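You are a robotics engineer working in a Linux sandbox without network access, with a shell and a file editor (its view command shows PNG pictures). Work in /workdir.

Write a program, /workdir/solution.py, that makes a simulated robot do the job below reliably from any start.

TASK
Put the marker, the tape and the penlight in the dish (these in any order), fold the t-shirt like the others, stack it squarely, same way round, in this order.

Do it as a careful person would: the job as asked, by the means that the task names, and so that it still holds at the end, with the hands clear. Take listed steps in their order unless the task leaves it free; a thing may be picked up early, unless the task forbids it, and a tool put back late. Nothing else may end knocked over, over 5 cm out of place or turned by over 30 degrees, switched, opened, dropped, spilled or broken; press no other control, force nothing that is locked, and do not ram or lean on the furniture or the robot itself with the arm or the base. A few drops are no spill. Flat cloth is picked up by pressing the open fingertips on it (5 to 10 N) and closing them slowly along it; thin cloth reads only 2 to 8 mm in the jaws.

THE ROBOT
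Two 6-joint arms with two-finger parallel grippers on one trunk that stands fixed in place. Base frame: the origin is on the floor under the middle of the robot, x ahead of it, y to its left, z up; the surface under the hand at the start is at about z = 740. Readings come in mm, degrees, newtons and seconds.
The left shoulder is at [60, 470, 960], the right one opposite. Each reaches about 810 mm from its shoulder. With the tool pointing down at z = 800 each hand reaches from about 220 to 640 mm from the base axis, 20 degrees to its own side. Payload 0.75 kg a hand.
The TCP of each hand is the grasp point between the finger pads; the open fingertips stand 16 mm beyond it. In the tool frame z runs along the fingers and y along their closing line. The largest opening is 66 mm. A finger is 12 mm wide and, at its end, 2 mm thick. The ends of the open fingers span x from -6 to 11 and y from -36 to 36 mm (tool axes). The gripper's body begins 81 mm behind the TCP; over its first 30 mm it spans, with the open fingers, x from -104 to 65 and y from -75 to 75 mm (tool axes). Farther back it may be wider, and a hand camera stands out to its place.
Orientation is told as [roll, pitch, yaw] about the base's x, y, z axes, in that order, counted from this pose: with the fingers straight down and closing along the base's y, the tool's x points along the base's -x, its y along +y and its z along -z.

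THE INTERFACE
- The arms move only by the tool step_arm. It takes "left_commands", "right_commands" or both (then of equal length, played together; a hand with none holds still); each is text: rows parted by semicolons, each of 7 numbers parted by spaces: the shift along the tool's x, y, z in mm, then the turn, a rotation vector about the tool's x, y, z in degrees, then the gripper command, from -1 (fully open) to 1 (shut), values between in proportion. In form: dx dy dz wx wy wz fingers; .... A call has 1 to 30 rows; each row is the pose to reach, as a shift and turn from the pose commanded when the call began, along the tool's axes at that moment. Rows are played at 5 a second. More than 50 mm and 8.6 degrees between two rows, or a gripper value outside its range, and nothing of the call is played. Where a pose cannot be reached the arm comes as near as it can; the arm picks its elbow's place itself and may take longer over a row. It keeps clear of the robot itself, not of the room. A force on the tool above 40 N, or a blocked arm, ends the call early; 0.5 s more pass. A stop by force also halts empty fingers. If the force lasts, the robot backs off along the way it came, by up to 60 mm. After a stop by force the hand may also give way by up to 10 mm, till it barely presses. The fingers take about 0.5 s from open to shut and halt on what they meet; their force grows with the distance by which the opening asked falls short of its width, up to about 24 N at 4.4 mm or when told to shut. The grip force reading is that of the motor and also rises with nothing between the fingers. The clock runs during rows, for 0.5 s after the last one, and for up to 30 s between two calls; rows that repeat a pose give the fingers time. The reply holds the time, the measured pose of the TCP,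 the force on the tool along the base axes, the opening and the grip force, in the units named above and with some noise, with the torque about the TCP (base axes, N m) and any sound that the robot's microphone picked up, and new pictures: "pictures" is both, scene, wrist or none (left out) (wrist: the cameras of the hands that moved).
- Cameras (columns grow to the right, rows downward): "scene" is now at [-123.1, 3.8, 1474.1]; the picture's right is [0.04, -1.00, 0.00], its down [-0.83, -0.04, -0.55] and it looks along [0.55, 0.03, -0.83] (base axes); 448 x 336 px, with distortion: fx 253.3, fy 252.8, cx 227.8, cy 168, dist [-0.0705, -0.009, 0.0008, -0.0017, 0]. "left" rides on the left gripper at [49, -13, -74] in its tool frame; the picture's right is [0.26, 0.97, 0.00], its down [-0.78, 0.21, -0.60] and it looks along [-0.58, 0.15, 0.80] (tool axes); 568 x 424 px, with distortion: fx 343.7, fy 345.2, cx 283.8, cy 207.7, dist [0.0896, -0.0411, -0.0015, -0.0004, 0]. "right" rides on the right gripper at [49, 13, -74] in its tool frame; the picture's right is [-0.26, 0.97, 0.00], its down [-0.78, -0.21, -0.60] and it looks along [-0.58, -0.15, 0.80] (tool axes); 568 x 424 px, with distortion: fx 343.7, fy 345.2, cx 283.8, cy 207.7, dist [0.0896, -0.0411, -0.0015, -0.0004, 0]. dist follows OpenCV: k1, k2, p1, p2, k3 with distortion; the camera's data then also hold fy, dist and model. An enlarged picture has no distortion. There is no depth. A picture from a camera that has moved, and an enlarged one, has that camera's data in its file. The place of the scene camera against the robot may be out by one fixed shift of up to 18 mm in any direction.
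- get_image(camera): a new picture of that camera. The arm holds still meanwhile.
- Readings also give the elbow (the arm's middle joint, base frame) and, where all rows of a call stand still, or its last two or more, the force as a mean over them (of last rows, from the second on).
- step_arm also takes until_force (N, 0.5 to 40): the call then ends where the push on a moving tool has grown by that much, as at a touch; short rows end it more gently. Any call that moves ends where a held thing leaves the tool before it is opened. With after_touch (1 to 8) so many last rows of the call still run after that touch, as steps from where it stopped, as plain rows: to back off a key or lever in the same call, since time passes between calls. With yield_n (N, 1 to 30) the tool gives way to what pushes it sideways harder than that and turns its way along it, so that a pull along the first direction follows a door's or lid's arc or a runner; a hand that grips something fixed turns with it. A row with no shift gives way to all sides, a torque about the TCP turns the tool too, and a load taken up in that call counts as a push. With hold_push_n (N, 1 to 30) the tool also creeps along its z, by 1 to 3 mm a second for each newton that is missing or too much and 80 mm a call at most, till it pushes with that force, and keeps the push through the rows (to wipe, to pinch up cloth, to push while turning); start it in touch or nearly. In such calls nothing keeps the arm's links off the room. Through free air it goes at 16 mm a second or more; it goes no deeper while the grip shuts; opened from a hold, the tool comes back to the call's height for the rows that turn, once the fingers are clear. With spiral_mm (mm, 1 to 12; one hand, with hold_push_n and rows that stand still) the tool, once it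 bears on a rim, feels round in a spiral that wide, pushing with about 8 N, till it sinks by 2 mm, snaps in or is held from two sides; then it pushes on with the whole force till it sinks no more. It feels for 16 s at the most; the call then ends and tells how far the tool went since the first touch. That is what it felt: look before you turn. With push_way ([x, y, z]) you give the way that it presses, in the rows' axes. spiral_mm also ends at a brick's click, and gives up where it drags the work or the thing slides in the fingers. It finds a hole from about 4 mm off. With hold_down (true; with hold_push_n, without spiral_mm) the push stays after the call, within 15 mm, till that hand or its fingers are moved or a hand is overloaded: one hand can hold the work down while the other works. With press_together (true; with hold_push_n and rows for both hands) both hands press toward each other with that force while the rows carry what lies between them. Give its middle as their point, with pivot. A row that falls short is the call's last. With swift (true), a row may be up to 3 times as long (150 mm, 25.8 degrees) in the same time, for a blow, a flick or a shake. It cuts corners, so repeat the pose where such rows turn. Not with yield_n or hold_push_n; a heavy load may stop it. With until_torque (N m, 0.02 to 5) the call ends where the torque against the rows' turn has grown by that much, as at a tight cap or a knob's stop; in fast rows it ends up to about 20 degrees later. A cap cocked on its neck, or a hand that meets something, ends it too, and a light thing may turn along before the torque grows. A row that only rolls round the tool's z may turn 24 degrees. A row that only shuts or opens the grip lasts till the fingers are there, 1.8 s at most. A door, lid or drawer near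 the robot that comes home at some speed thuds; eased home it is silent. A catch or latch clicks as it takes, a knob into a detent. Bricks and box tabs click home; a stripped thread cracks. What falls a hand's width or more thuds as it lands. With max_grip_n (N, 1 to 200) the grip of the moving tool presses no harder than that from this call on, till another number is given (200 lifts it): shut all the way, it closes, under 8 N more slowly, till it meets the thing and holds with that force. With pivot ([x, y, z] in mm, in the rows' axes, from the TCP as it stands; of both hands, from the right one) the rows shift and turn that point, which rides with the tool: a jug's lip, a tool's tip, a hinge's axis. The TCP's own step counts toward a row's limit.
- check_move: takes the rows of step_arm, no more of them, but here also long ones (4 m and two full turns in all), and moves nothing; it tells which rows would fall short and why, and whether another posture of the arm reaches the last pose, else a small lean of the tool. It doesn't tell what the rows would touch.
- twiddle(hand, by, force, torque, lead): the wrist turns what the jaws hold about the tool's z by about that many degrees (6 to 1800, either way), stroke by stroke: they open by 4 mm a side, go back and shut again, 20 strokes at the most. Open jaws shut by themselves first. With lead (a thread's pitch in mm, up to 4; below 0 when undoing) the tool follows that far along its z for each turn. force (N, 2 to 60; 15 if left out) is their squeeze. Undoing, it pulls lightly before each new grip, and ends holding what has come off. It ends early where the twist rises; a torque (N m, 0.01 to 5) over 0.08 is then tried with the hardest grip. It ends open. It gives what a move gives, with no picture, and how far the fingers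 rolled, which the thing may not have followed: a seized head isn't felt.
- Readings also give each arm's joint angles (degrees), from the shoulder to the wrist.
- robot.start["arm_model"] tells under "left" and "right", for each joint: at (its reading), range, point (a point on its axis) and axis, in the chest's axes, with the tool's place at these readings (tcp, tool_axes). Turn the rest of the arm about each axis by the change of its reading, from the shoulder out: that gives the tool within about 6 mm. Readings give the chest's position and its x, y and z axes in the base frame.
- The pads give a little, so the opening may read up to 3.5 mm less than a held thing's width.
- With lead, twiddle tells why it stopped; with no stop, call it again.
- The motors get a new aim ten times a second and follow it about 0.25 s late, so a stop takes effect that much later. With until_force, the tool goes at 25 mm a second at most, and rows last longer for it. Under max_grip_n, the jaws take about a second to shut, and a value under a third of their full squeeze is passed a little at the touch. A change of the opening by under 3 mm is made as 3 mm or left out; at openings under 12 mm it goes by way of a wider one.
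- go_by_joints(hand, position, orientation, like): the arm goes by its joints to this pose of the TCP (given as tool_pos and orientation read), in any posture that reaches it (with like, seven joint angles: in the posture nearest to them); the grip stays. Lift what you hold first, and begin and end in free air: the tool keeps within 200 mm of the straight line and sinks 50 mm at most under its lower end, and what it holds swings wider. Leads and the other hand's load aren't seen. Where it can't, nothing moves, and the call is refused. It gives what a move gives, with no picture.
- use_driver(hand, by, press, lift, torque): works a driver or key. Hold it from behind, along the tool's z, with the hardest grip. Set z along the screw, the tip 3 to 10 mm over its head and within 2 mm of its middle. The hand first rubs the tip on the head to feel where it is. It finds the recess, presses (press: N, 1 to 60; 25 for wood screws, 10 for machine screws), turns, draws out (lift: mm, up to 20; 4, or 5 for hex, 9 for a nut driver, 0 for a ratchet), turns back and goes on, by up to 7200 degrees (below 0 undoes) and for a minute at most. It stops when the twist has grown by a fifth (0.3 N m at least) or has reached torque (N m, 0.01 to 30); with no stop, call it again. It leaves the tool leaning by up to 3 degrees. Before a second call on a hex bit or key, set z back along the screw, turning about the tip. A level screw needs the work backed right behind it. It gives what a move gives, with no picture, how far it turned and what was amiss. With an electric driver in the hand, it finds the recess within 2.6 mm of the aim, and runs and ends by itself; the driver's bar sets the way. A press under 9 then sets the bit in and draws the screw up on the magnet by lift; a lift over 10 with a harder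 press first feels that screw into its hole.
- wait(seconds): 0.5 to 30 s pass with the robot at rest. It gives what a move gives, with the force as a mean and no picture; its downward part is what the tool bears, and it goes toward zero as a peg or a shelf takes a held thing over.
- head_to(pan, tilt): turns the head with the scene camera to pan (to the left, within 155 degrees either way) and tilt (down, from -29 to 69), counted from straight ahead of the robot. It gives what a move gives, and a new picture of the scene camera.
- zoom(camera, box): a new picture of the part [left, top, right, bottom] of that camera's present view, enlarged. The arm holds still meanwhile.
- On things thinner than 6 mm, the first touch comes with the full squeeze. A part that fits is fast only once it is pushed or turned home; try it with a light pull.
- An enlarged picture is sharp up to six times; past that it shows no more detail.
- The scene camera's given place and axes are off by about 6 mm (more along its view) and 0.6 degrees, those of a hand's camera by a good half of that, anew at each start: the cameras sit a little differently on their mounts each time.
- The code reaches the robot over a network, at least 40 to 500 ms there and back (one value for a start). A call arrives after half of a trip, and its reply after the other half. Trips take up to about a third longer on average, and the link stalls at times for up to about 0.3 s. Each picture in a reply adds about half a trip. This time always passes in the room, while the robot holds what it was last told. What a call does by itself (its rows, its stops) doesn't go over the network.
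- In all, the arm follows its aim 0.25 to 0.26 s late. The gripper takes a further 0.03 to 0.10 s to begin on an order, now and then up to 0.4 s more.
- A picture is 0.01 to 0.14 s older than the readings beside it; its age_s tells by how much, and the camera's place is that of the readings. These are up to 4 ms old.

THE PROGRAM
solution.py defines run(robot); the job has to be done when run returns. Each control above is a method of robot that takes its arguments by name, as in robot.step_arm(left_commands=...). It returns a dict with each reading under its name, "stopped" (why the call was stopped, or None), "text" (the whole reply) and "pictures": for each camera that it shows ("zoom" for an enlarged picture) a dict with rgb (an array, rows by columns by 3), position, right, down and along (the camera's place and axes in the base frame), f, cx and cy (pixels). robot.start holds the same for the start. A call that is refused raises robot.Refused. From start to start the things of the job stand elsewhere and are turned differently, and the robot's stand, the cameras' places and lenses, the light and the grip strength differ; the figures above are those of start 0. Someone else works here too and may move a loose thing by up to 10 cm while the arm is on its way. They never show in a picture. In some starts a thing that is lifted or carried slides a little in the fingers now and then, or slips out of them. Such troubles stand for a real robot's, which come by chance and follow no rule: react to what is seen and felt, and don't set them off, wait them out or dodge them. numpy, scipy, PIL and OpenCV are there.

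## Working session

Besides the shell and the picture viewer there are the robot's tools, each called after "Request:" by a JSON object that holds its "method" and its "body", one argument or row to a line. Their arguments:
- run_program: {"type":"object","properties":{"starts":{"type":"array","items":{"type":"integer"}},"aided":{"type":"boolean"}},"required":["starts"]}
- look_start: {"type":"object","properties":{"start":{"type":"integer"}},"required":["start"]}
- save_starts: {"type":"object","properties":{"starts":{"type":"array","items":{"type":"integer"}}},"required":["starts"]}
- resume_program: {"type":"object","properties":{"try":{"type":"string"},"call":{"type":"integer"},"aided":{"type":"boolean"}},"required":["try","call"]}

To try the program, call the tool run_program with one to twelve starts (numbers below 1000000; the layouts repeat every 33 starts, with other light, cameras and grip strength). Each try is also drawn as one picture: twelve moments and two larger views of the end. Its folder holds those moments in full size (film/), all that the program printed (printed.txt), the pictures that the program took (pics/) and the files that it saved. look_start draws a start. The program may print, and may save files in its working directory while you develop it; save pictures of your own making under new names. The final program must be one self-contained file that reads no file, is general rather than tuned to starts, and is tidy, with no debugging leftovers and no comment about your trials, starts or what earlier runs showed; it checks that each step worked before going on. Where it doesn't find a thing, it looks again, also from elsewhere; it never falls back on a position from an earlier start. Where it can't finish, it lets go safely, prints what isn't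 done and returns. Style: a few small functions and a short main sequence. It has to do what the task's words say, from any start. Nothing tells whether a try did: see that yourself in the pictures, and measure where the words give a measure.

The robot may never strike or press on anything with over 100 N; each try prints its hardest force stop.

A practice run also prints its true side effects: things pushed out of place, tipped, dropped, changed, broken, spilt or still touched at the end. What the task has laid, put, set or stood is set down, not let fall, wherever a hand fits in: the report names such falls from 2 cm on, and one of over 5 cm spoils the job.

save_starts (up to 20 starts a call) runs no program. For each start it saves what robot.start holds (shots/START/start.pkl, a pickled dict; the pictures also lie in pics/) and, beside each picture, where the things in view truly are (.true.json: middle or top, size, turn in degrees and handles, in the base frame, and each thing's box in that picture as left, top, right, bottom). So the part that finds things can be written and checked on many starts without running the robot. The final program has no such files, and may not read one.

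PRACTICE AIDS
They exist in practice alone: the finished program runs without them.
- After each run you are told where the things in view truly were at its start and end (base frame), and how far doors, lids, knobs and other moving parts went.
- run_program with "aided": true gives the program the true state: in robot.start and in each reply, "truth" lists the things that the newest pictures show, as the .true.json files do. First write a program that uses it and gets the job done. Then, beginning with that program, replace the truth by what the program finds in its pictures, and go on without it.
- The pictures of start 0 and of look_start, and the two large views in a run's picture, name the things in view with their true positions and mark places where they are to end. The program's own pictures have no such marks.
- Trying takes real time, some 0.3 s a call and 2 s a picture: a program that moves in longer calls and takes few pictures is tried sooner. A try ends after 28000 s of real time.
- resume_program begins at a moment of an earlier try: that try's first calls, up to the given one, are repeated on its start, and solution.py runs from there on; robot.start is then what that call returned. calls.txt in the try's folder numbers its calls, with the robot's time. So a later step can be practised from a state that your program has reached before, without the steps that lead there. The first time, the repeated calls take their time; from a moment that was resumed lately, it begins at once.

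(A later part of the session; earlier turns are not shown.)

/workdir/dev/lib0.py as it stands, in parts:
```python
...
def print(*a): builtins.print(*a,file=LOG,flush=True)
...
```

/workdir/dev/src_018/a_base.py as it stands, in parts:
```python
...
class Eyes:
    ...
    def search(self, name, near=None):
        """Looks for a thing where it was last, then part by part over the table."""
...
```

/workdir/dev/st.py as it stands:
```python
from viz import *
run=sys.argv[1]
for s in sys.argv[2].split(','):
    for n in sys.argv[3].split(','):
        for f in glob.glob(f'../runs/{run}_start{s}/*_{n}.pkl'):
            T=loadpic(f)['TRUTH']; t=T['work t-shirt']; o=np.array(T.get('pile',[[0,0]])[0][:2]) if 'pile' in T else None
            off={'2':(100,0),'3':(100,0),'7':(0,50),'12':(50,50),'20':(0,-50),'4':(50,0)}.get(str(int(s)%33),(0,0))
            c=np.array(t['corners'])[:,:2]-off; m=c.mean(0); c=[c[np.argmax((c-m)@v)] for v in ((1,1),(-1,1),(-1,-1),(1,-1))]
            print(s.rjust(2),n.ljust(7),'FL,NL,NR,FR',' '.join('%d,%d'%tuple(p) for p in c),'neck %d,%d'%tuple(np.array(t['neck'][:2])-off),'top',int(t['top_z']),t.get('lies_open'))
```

View /workdir/dev/out/b.png

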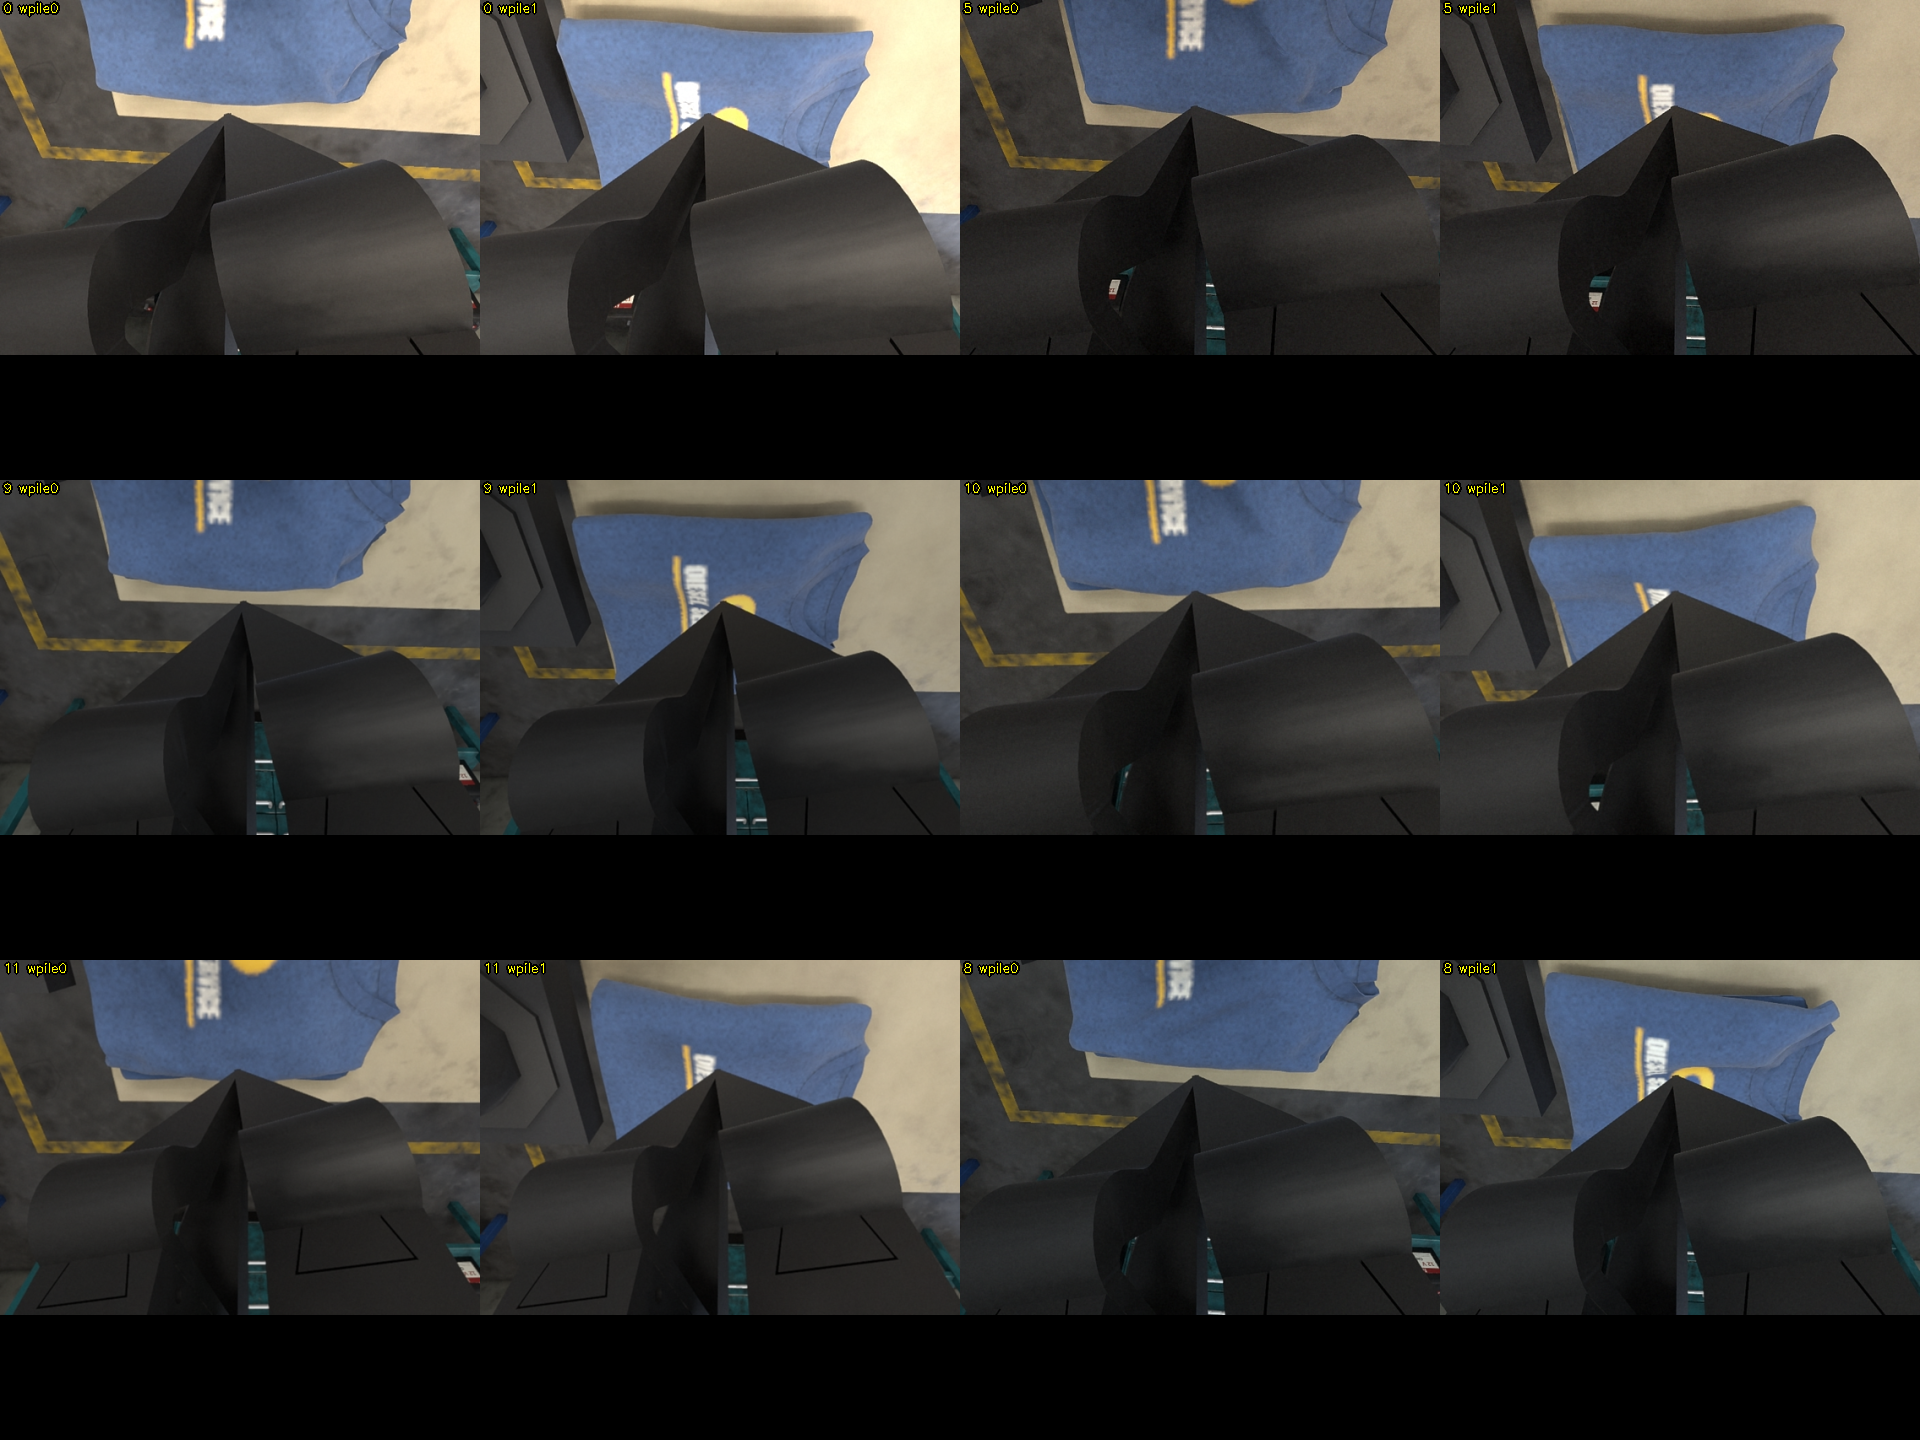

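```bash
cd /workdir/dev; nproc; cut -c1-110 ../runs/019_start9/log.txt | tail -n 42; sed -n 195,225p ../runs/019_start9/calls.txt | tr '\n' ';'; cat ids.py | cut -c1-200; cat mock.py | head -n 60
```

```text
2
[ 380]  set [316. 362.] -4 [2.  2.6 4.8] 16.5
[ 389] items done 189.2 [[-35, -5, 0, 92, 0, 93, -35], [-34, -5, 0, 91, 0, 94, -34]]
[ 390] init {'own': [[252, -292, 742], [182, 175, 750], [569, 280, 747], [679, -398, 744]], 'nec': [723.0, -59
[ 390]  shirt [725. -53.] 9.2 504 78
[ 409]  press {'left': ([-0.6, -0.6, 1.8], 8.0), 'right': ([-0.1, -1.1, 3.9], 20.5)}
[ 430]  press {'left': ([-0.6, -1.2, 4.5], 15.9), 'right': ([-0.0, -1.0, 3.9], 19.7)}
[ 520] freed {'own': [[270, -285, 742], [253, 167, 747], [569, 280, 747], [679, -398, 744]], 'nec': [723.0, -5
[ 520]  hem 70 {'left': array([271., 142., 740.]), 'right': array([ 281., -252.,  740.])} [[18, 2, 0, 104, 0, 
[ 537]  press {'left': ([0.7, -1.1, 4.5], 13.9), 'right': ([1.1, 1.3, 4.1], 12.4)}
[ 594]  pinch {'left': 3.3, 'right': 4.5} t 214.3
[ 683]  neck [606. -67.] 31 430 [593.0, -69.0, 742.0]
[ 714]  neck [573. -66.] -1 465.4547210751646 [559.0, -68.0, 742.0]
[ 722] up {'own': [[93, -293, 1068], [85, 166, 1066], [436, 275, 747], [440, -411, 745]], 'nec': [559.0, -68.0
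[ 843] rawover {'own': [[444, -300, 776], [449, 166, 775], [436, 275, 747], [440, -412, 744]], 'nec': [559.0, 
[ 895] half {'own': [[465, -294, 769], [479, 163, 762], [436, 275, 747], [440, -412, 744]], 'nec': [559.0, -68
[ 895]  shirt [566. -63.] 0.5
[ 922]  press {'right': ([2.1, 1.6, 4.2], 20.1)}
[1024]  pinch {'right': 4.5} t 261.3
[1164]  press {'left': ([1.7, -0.9, 4.5], 10.9)}
[1215]  pinch {'left': 3.3} t 283.4
[1347]  fold 524 turned 1.0 neck [ -2. 519.] [555.0, -71.0, 742.0]
[1347] flap {'own': [[476, -203, 762], [474, 41, 755], [360, 23, 771], [353, -162, 775]], 'nec': [555.0, -71.0
[1387]  press {'right': ([5.9, 3.0, 10.5], 25.1)}
[1451]  pinch {'right': 7.2} t 305.9
[1451]  way [   5. -257.]
[1512]  fold 292 turned -0.0 neck [ -9. 277.] [561.0, -314.0, 742.0]
[1539]  fold 270 turned -0.2 neck [ -7. 255.] [560.0, -336.0, 742.0]
[1603] dragged {'own': [[482, -428, 775], [490, -216, 755], [376, -229, 771], [368, -401, 781]], 'nec': [566.0
[1620]  press {'right': ([0.9, -1.3, 3.9], 11.4)}
[1674]  pinch {'right': 7.8} t 329.3
[1928] end0 {'own': [[483, -453, 789], [460, -616, 801], [400, -543, 791], [363, -516, 783]], 'nec': [556.0, -
[1928]  side -1 insets [54, 20, 11, 10, 39] far 20 near -1
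[1928]  side 1 insets [-21, -17, -20, -19, -21] far -4 near -6
[1980]  ppinch 2 [0.4, -2.6, 6.6] 1 [-0.2, -2.3, 13.2] 9.0
[2011]  held 6.9
[2111]  ppinch 3 [1.5, -1.9, 6.2] -2 [9.9, -8.7, 4.8] 4.2
[2130]  held 3.9
[2197] end1 {'own': [[482, -455, 788], [483, -646, 790], [407, -558, 791], [364, -521, 780]], 'nec': [559.0, -
[2197]  side -1 insets [7, -1, -4, -2, 11] far 4 near -4
[2197]  side 1 insets [-13, -8, -11, -10, -9] far -10 near -6
[2210] dish [324. 304.] 179 295.2081298828125 [325.0, 303.0, 755.0]
[2214] done 412.2
195 302.9 s step_arm;196 304.6 s step_arm;197 305.9 s step_arm;198 309.1 s step_arm;199 309.5 s zoom;200 311.0 s step_arm;201 311.4 s zoom;202 312.6 s step_arm;203 314.5 s step_arm;204 316.0 s step_arm;205 318.3 s step_arm;206 318.7 s zoom;207 319.2 s zoom;208 323.1 s step_arm;209 324.6 s step_arm;210 326.1 s step_arm;211 328.0 s step_arm;212 329.3 s step_arm;213 331.5 s step_arm;214 331.8 s zoom;215 333.9 s step_arm;216 334.3 s zoom;217 336.4 s step_arm;218 336.8 s zoom;219 338.8 s step_arm;220 340.1 s step_arm;221 342.2 s step_arm;222 343.7 s step_arm;223 347.0 s step_arm;224 348.5 s step_arm;225 348.9 s zoom;IDS={(335.2, 109.0, 1046.3): 0, (338.8, 97.3, 982.9): 1, (339.7, 701.4, 1061.3): 2, (339.2, 94.1, 1006.1): 3, (339.7, 95.6, 984.2): 4, (386.6, 154.9, 953.5): 5, (342.3, 83.7, 1021.2): 6, (319.0, 151.1
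import os,sys,pickle,numpy as np
os.makedirs('/tmp/mock',exist_ok=True); os.chdir('/tmp/mock')
src=open('/workdir/solution.py').read(); G={}; exec(src,G)
from scipy.spatial.transform import Rotation as Rot
import inspect
R11='/workdir/runs/011_start0/'; D=pickle.load(open('/workdir/runs/012_start6/data.pkl','rb'))
class M:
    Refused=Exception
    def __init__(s,sid):
        s.start=pickle.load(open(f'/workdir/shots/{sid}/start.pkl','rb')); s.s=dict(s.start,stopped=None,text=''); s.n=0
    def get_image(s,camera): return {'pictures':{camera:D['scene']}}
    def head_to(s,**k): return {'pictures':{'scene':D['scene']}}
    def step_arm(s,until_force=None,hold_push_n=None,**k):
        s.s=dict(s.s); s.n+=1
        for key,t in k.items():
            h=key[:-9]; rows=np.array([[float(x) for x in r.split()] for r in t.split(';')]); assert len(rows)<=30
            a=np.vstack([np.zeros(7),rows]); assert np.linalg.norm(np.diff(a[:,:3],axis=0),axis=1).max()<=50,rows
            r=Rot.from_rotvec(a[:,3:6],degrees=True); assert np.degrees((r[:-1].inv()*r[1:]).magnitude()).max()<8.6
            R=Rot.from_euler('xyz',s.s[h+'_orientation'],degrees=True).as_matrix()@G['DOWN']
            p=np.array(s.s[h+'_tool_pos'])+R@rows[-1,:3]
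            if until_force and len(k)==1: p[2]=793
            s.s[h+'_tool_pos']=p.tolist(); s.s[h+'_orientation']=Rot.from_matrix(R@r[-1].as_matrix()@G['DOWN']).as_euler('xyz',degrees=True).tolist(); s.s[h+'_width']=max(3,(1-rows[-1,6])*33)
            s.s['t']+=len(rows)/5/len(k)+.3
        return s.s
    def zoom(s,camera,box):
        if camera!='scene':
            import glob; st=[f.function for f in inspect.stack()]
            return {'pictures':{'zoom':pickle.load(open(glob.glob('/workdir/runs/016_start9/*_w%s01.pkl'%('end' if 'square_corners' in st else 'dragged'))[0],'rb'))}}
        st=[f.function for f in inspect.stack()]; assert box[2]>box[0] and box[3]>box[1],box
        for f,p in (('survey_pile',D['R']),('free_hem',D['M']),('take_hem',D['M']),('fold_hem','02_up2'),('fold_side','04_half'),('draw_to_pile','05_flap'),('draw_packet','05_flap'),('turn_onto_pile','07_dragged'),('pile_state','08_end'),('square_corners','08_end')):
            if f in st: return {'pictures':{'zoom':pickle.load(open(R11+p+'.pkl','rb')) if isinstance(p,str) else p}}
        return {'pictures':{'zoom':pickle.load(open(R11+'04_half.pkl','rb')) if 'spread_shirt' in st else D['M']}}
G['Eyes'].calibrate=lambda *a:None
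if os.environ.get('ITEMS'):
    m=M(0); a,e=G['Arms'](m),G['Eyes'](m); G['K'].update(G['BASE']); t=G['spot_thing'](D['M'],'marker'); G['spot_thing']=lambda *a,**k:t; G['holds']=lambda *a:True; G['find']=lambda *a:t
    try: G['put_in_dish'](a,e,'marker',t,t,G['relay_spot'](D['M']))
    except G['Failed'] as f: print(f)
G['find']=lambda a,e,n,near=None:G['Thing'](np.array([300.,400]),0); G['slide_dish']=lambda a,e,d,y:d; G['put_in_dish']=lambda a,e,n,t,d,r:d; G['pick']=lambda *a:False
G['TRUTH']['work t-shirt']={'corners':[[526, -438, 793], [191, -448, 797], [193, -677, 777], [507, -723, 799]]}
for sid in map(int,sys.argv[1:]):
    m=M(sid); G['run'](m); print(sid,m.n,m.s['t'])
```

```bash
cd /workdir/dev; python3 row.py 019 0,9,10,8,11 dragged,rawturn1,rawturn2,rawturn3,end0,end1 6 300
```

```text
(no output)
```

View /workdir/dev/out/b.png

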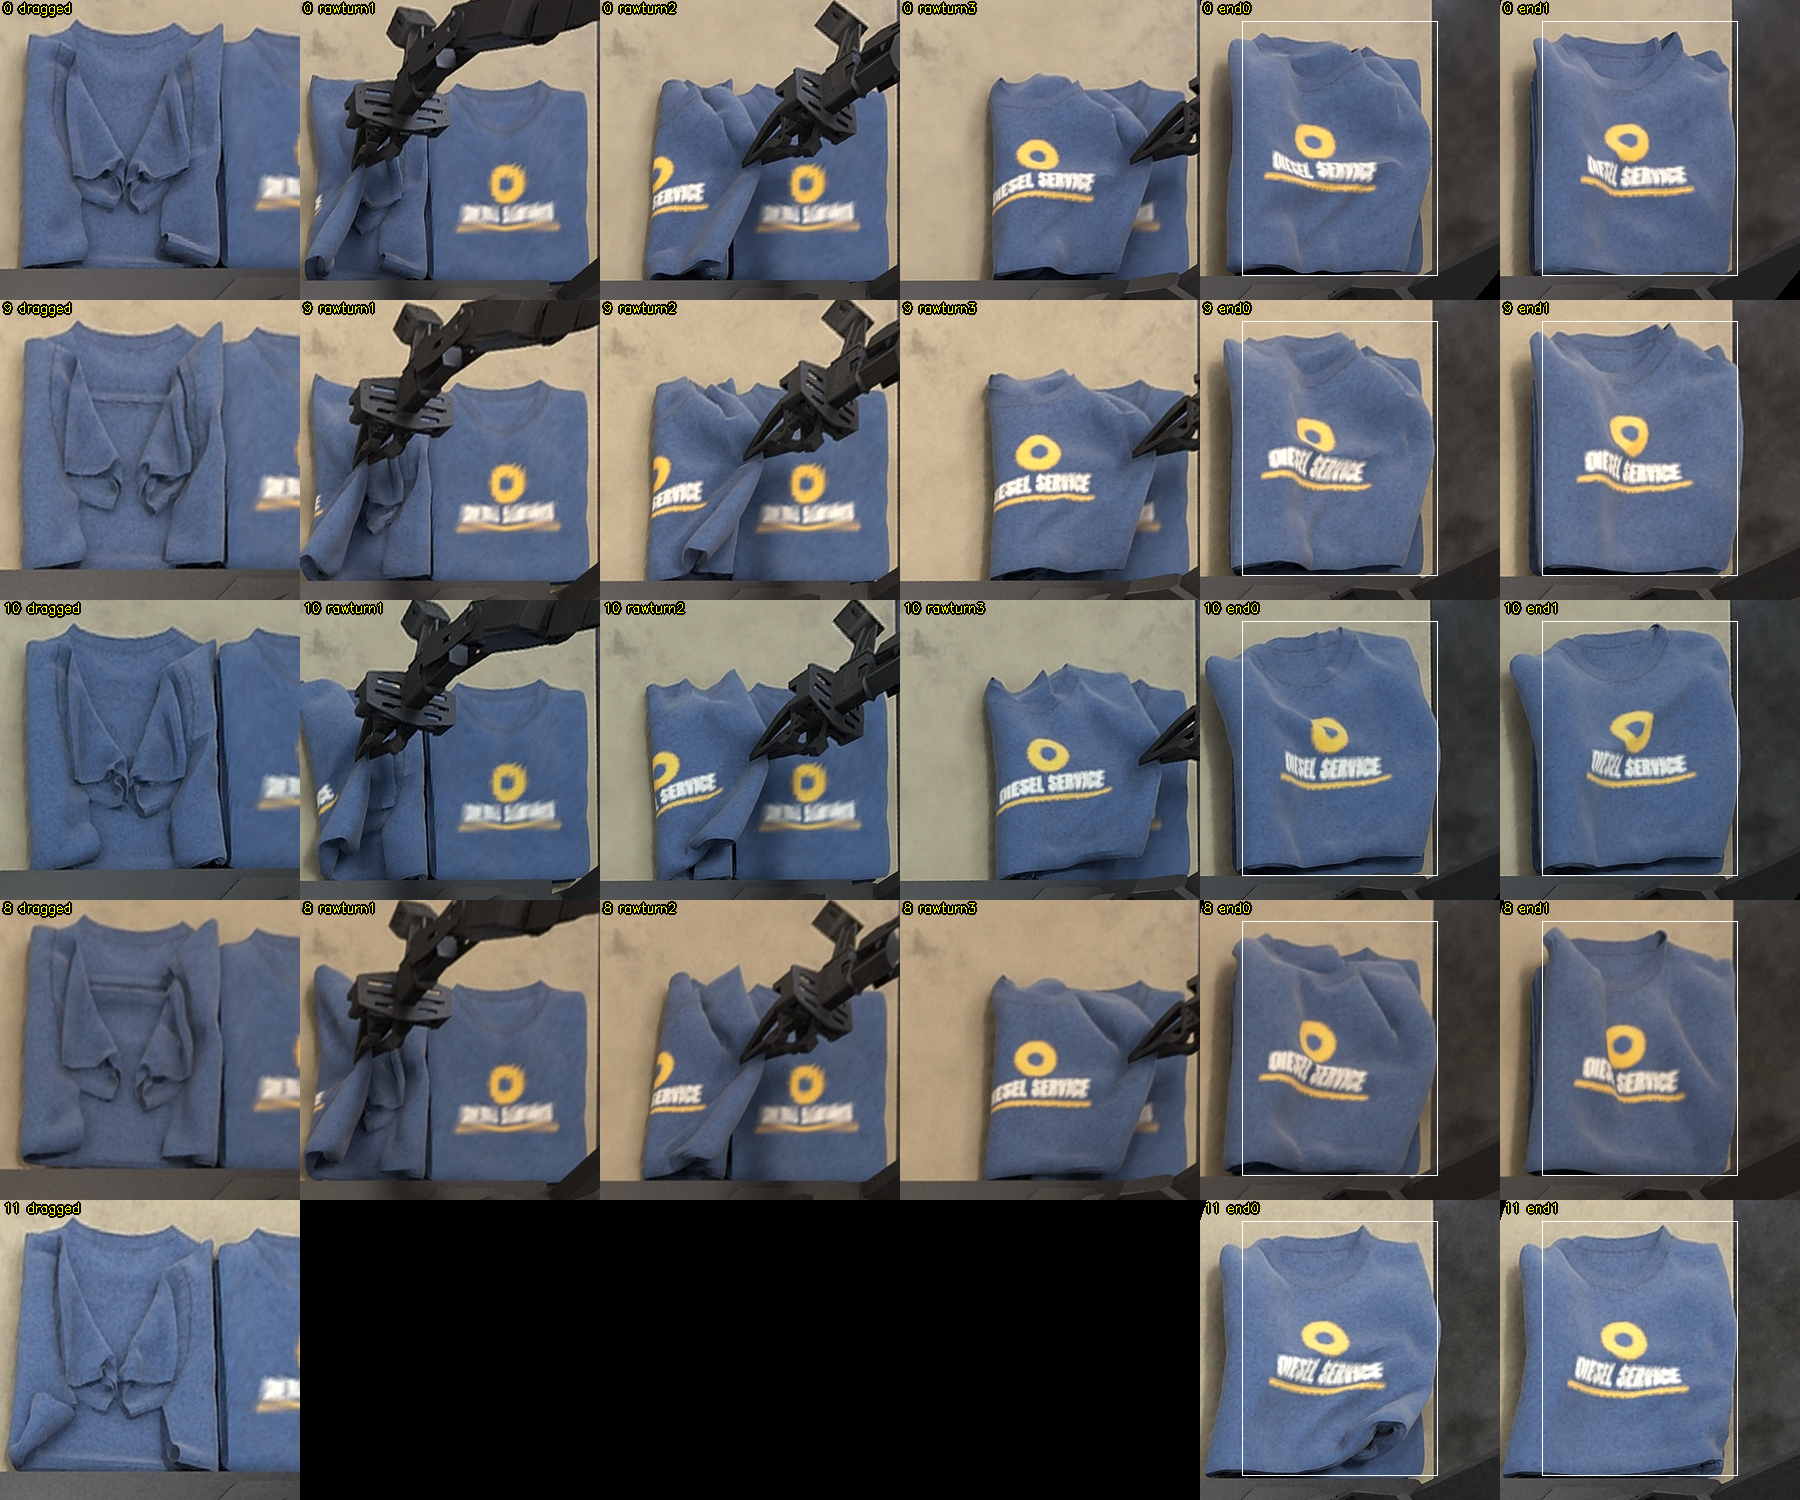

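```bash
cd /workdir/dev; grep -l "left the tool" ../runs/01[2-9]*/log.txt | wc -l; grep -H "left the tool\|FAILED" ../runs/01[4-9]*/log.txt | cut -c9-130; python3 - <<'E'
import re,glob,numpy as np
n=0
for f in sorted(glob.glob('../runs/01[2-9]*/log.txt')):
    for l in open(f):
        m=re.search(r'pick (\w+) (\w+) \[\s*([-\d.]+)\s+([-\d.]+)\].*?array\(\[\s*([-\d.]+),\s*([-\d.]+)',l)
        if m:
            n+=1; a=np.array(m.groups()[2:],float)
            if np.linalg.norm(a[:2]-a[2:])>15: print(f[8:20],l[:150].strip())
print(n)
E
python3 st.py 019 0,1,5,8,9,10 flap,dragged | cut -c1-100
```

```text
9
014_start1/log.txt:[ 140] STOP 77.2 stopped in row 8 (left hand): the held thing left the tool; the commanded pose is now 
015_start0/log.txt:[ 360] FAILED the tape could not be put in the dish
015_start10/log.txt:[2143] FAILED taking the folded side failed three times
015_start11/log.txt:[ 663] STOP 127.6 stopped in row 2 (left hand): the held thing left the tool; the commanded pose is no
015_start11/log.txt:[ 694] STOP 139.7 stopped in row 2 (left hand): the held thing left the tool; the commanded pose is no
015_start11/log.txt:[1011] STOP 199.3 stopped in row 5 (left hand): the held thing left the tool; the commanded pose is no
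015_start12/log.txt:[ 487] FAILED the tape could not be put in the dish
015_start2/log.txt:[2471] STOP 333.4 stopped in row 8 (right hand): the held thing left the tool; the commanded pose is no
015_start3/log.txt:[ 582] FAILED the tape is nowhere to be seen
016_start11/log.txt:[ 187] STOP 102.4 stopped in row 7 (left hand): the held thing left the tool; the commanded pose is no
016_start3/log.txt:[ 281] FAILED the penlight could not be put in the dish
016_start8/log.txt:[ 195] FAILED the tape is nowhere to be seen
017_start1/log.txt:[ 133] STOP 80.9 stopped in row 1 (left hand): the held thing left the tool; the commanded pose is now 
017_start12/log.txt:[ 237] FAILED the tape could not be put in the dish
017_start7/log.txt:[ 640] FAILED taking the hem failed three times
017_start8/log.txt:[ 126] STOP 74.9 stopped in row 5 (left hand): the held thing left the tool; the commanded pose is now 
018_start1/log.txt:[ 110] STOP 80.0 stopped in row 1 (right hand): the held thing left the tool; the commanded pose is now
019_start0/log.txt:[1911] STOP 298.4 stopped in row 9 (right hand): the held thing left the tool; the commanded pose is no
019_start20/log.txt:[ 300] FAILED the dish is nowhere to be seen
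019_start3/log.txt:[ 873] FAILED taking the hem failed three times
019_start7/log.txt:[2492] STOP 435.7 stopped in row 4 (right hand): the held thing left the tool; the commanded pose is no
398
 0 flap    FL,NL,NR,FR 528,89 191,84 190,-189 542,-204 neck 552,-58 top 788 0.31
 0 dragged FL,NL,NR,FR 552,-181 212,-170 208,-442 552,-446 neck 568,-327 top 790 0.29
 1 flap    FL,NL,NR,FR 533,77 195,71 196,-214 546,-203 neck 553,-68 top 803 0.3
 1 dragged FL,NL,NR,FR 550,-191 209,-175 206,-451 554,-440 neck 559,-334 top 803 0.28
 5 flap    FL,NL,NR,FR 545,94 216,84 209,-196 553,-204 neck 566,-49 top 788 0.31
 5 dragged FL,NL,NR,FR 570,-183 239,-170 215,-450 555,-450 neck 574,-329 top 806 0.29
 8 flap    FL,NL,NR,FR 544,84 211,76 210,-206 554,-210 neck 567,-67 top 788 0.3
 8 dragged FL,NL,NR,FR 563,-186 228,-171 213,-450 563,-441 neck 573,-337 top 798 0.28
 9 flap    FL,NL,NR,FR 532,82 193,78 197,-217 543,-217 neck 555,-71 top 780 0.32
 9 dragged FL,NL,NR,FR 551,-178 209,-172 211,-451 561,-440 neck 566,-331 top 799 0.28
10 flap    FL,NL,NR,FR 531,90 190,85 191,-195 542,-188 neck 550,-54 top 790 0.3
10 dragged FL,NL,NR,FR 550,-178 206,-177 213,-451 548,-452 neck 562,-322 top 790 0.29
```

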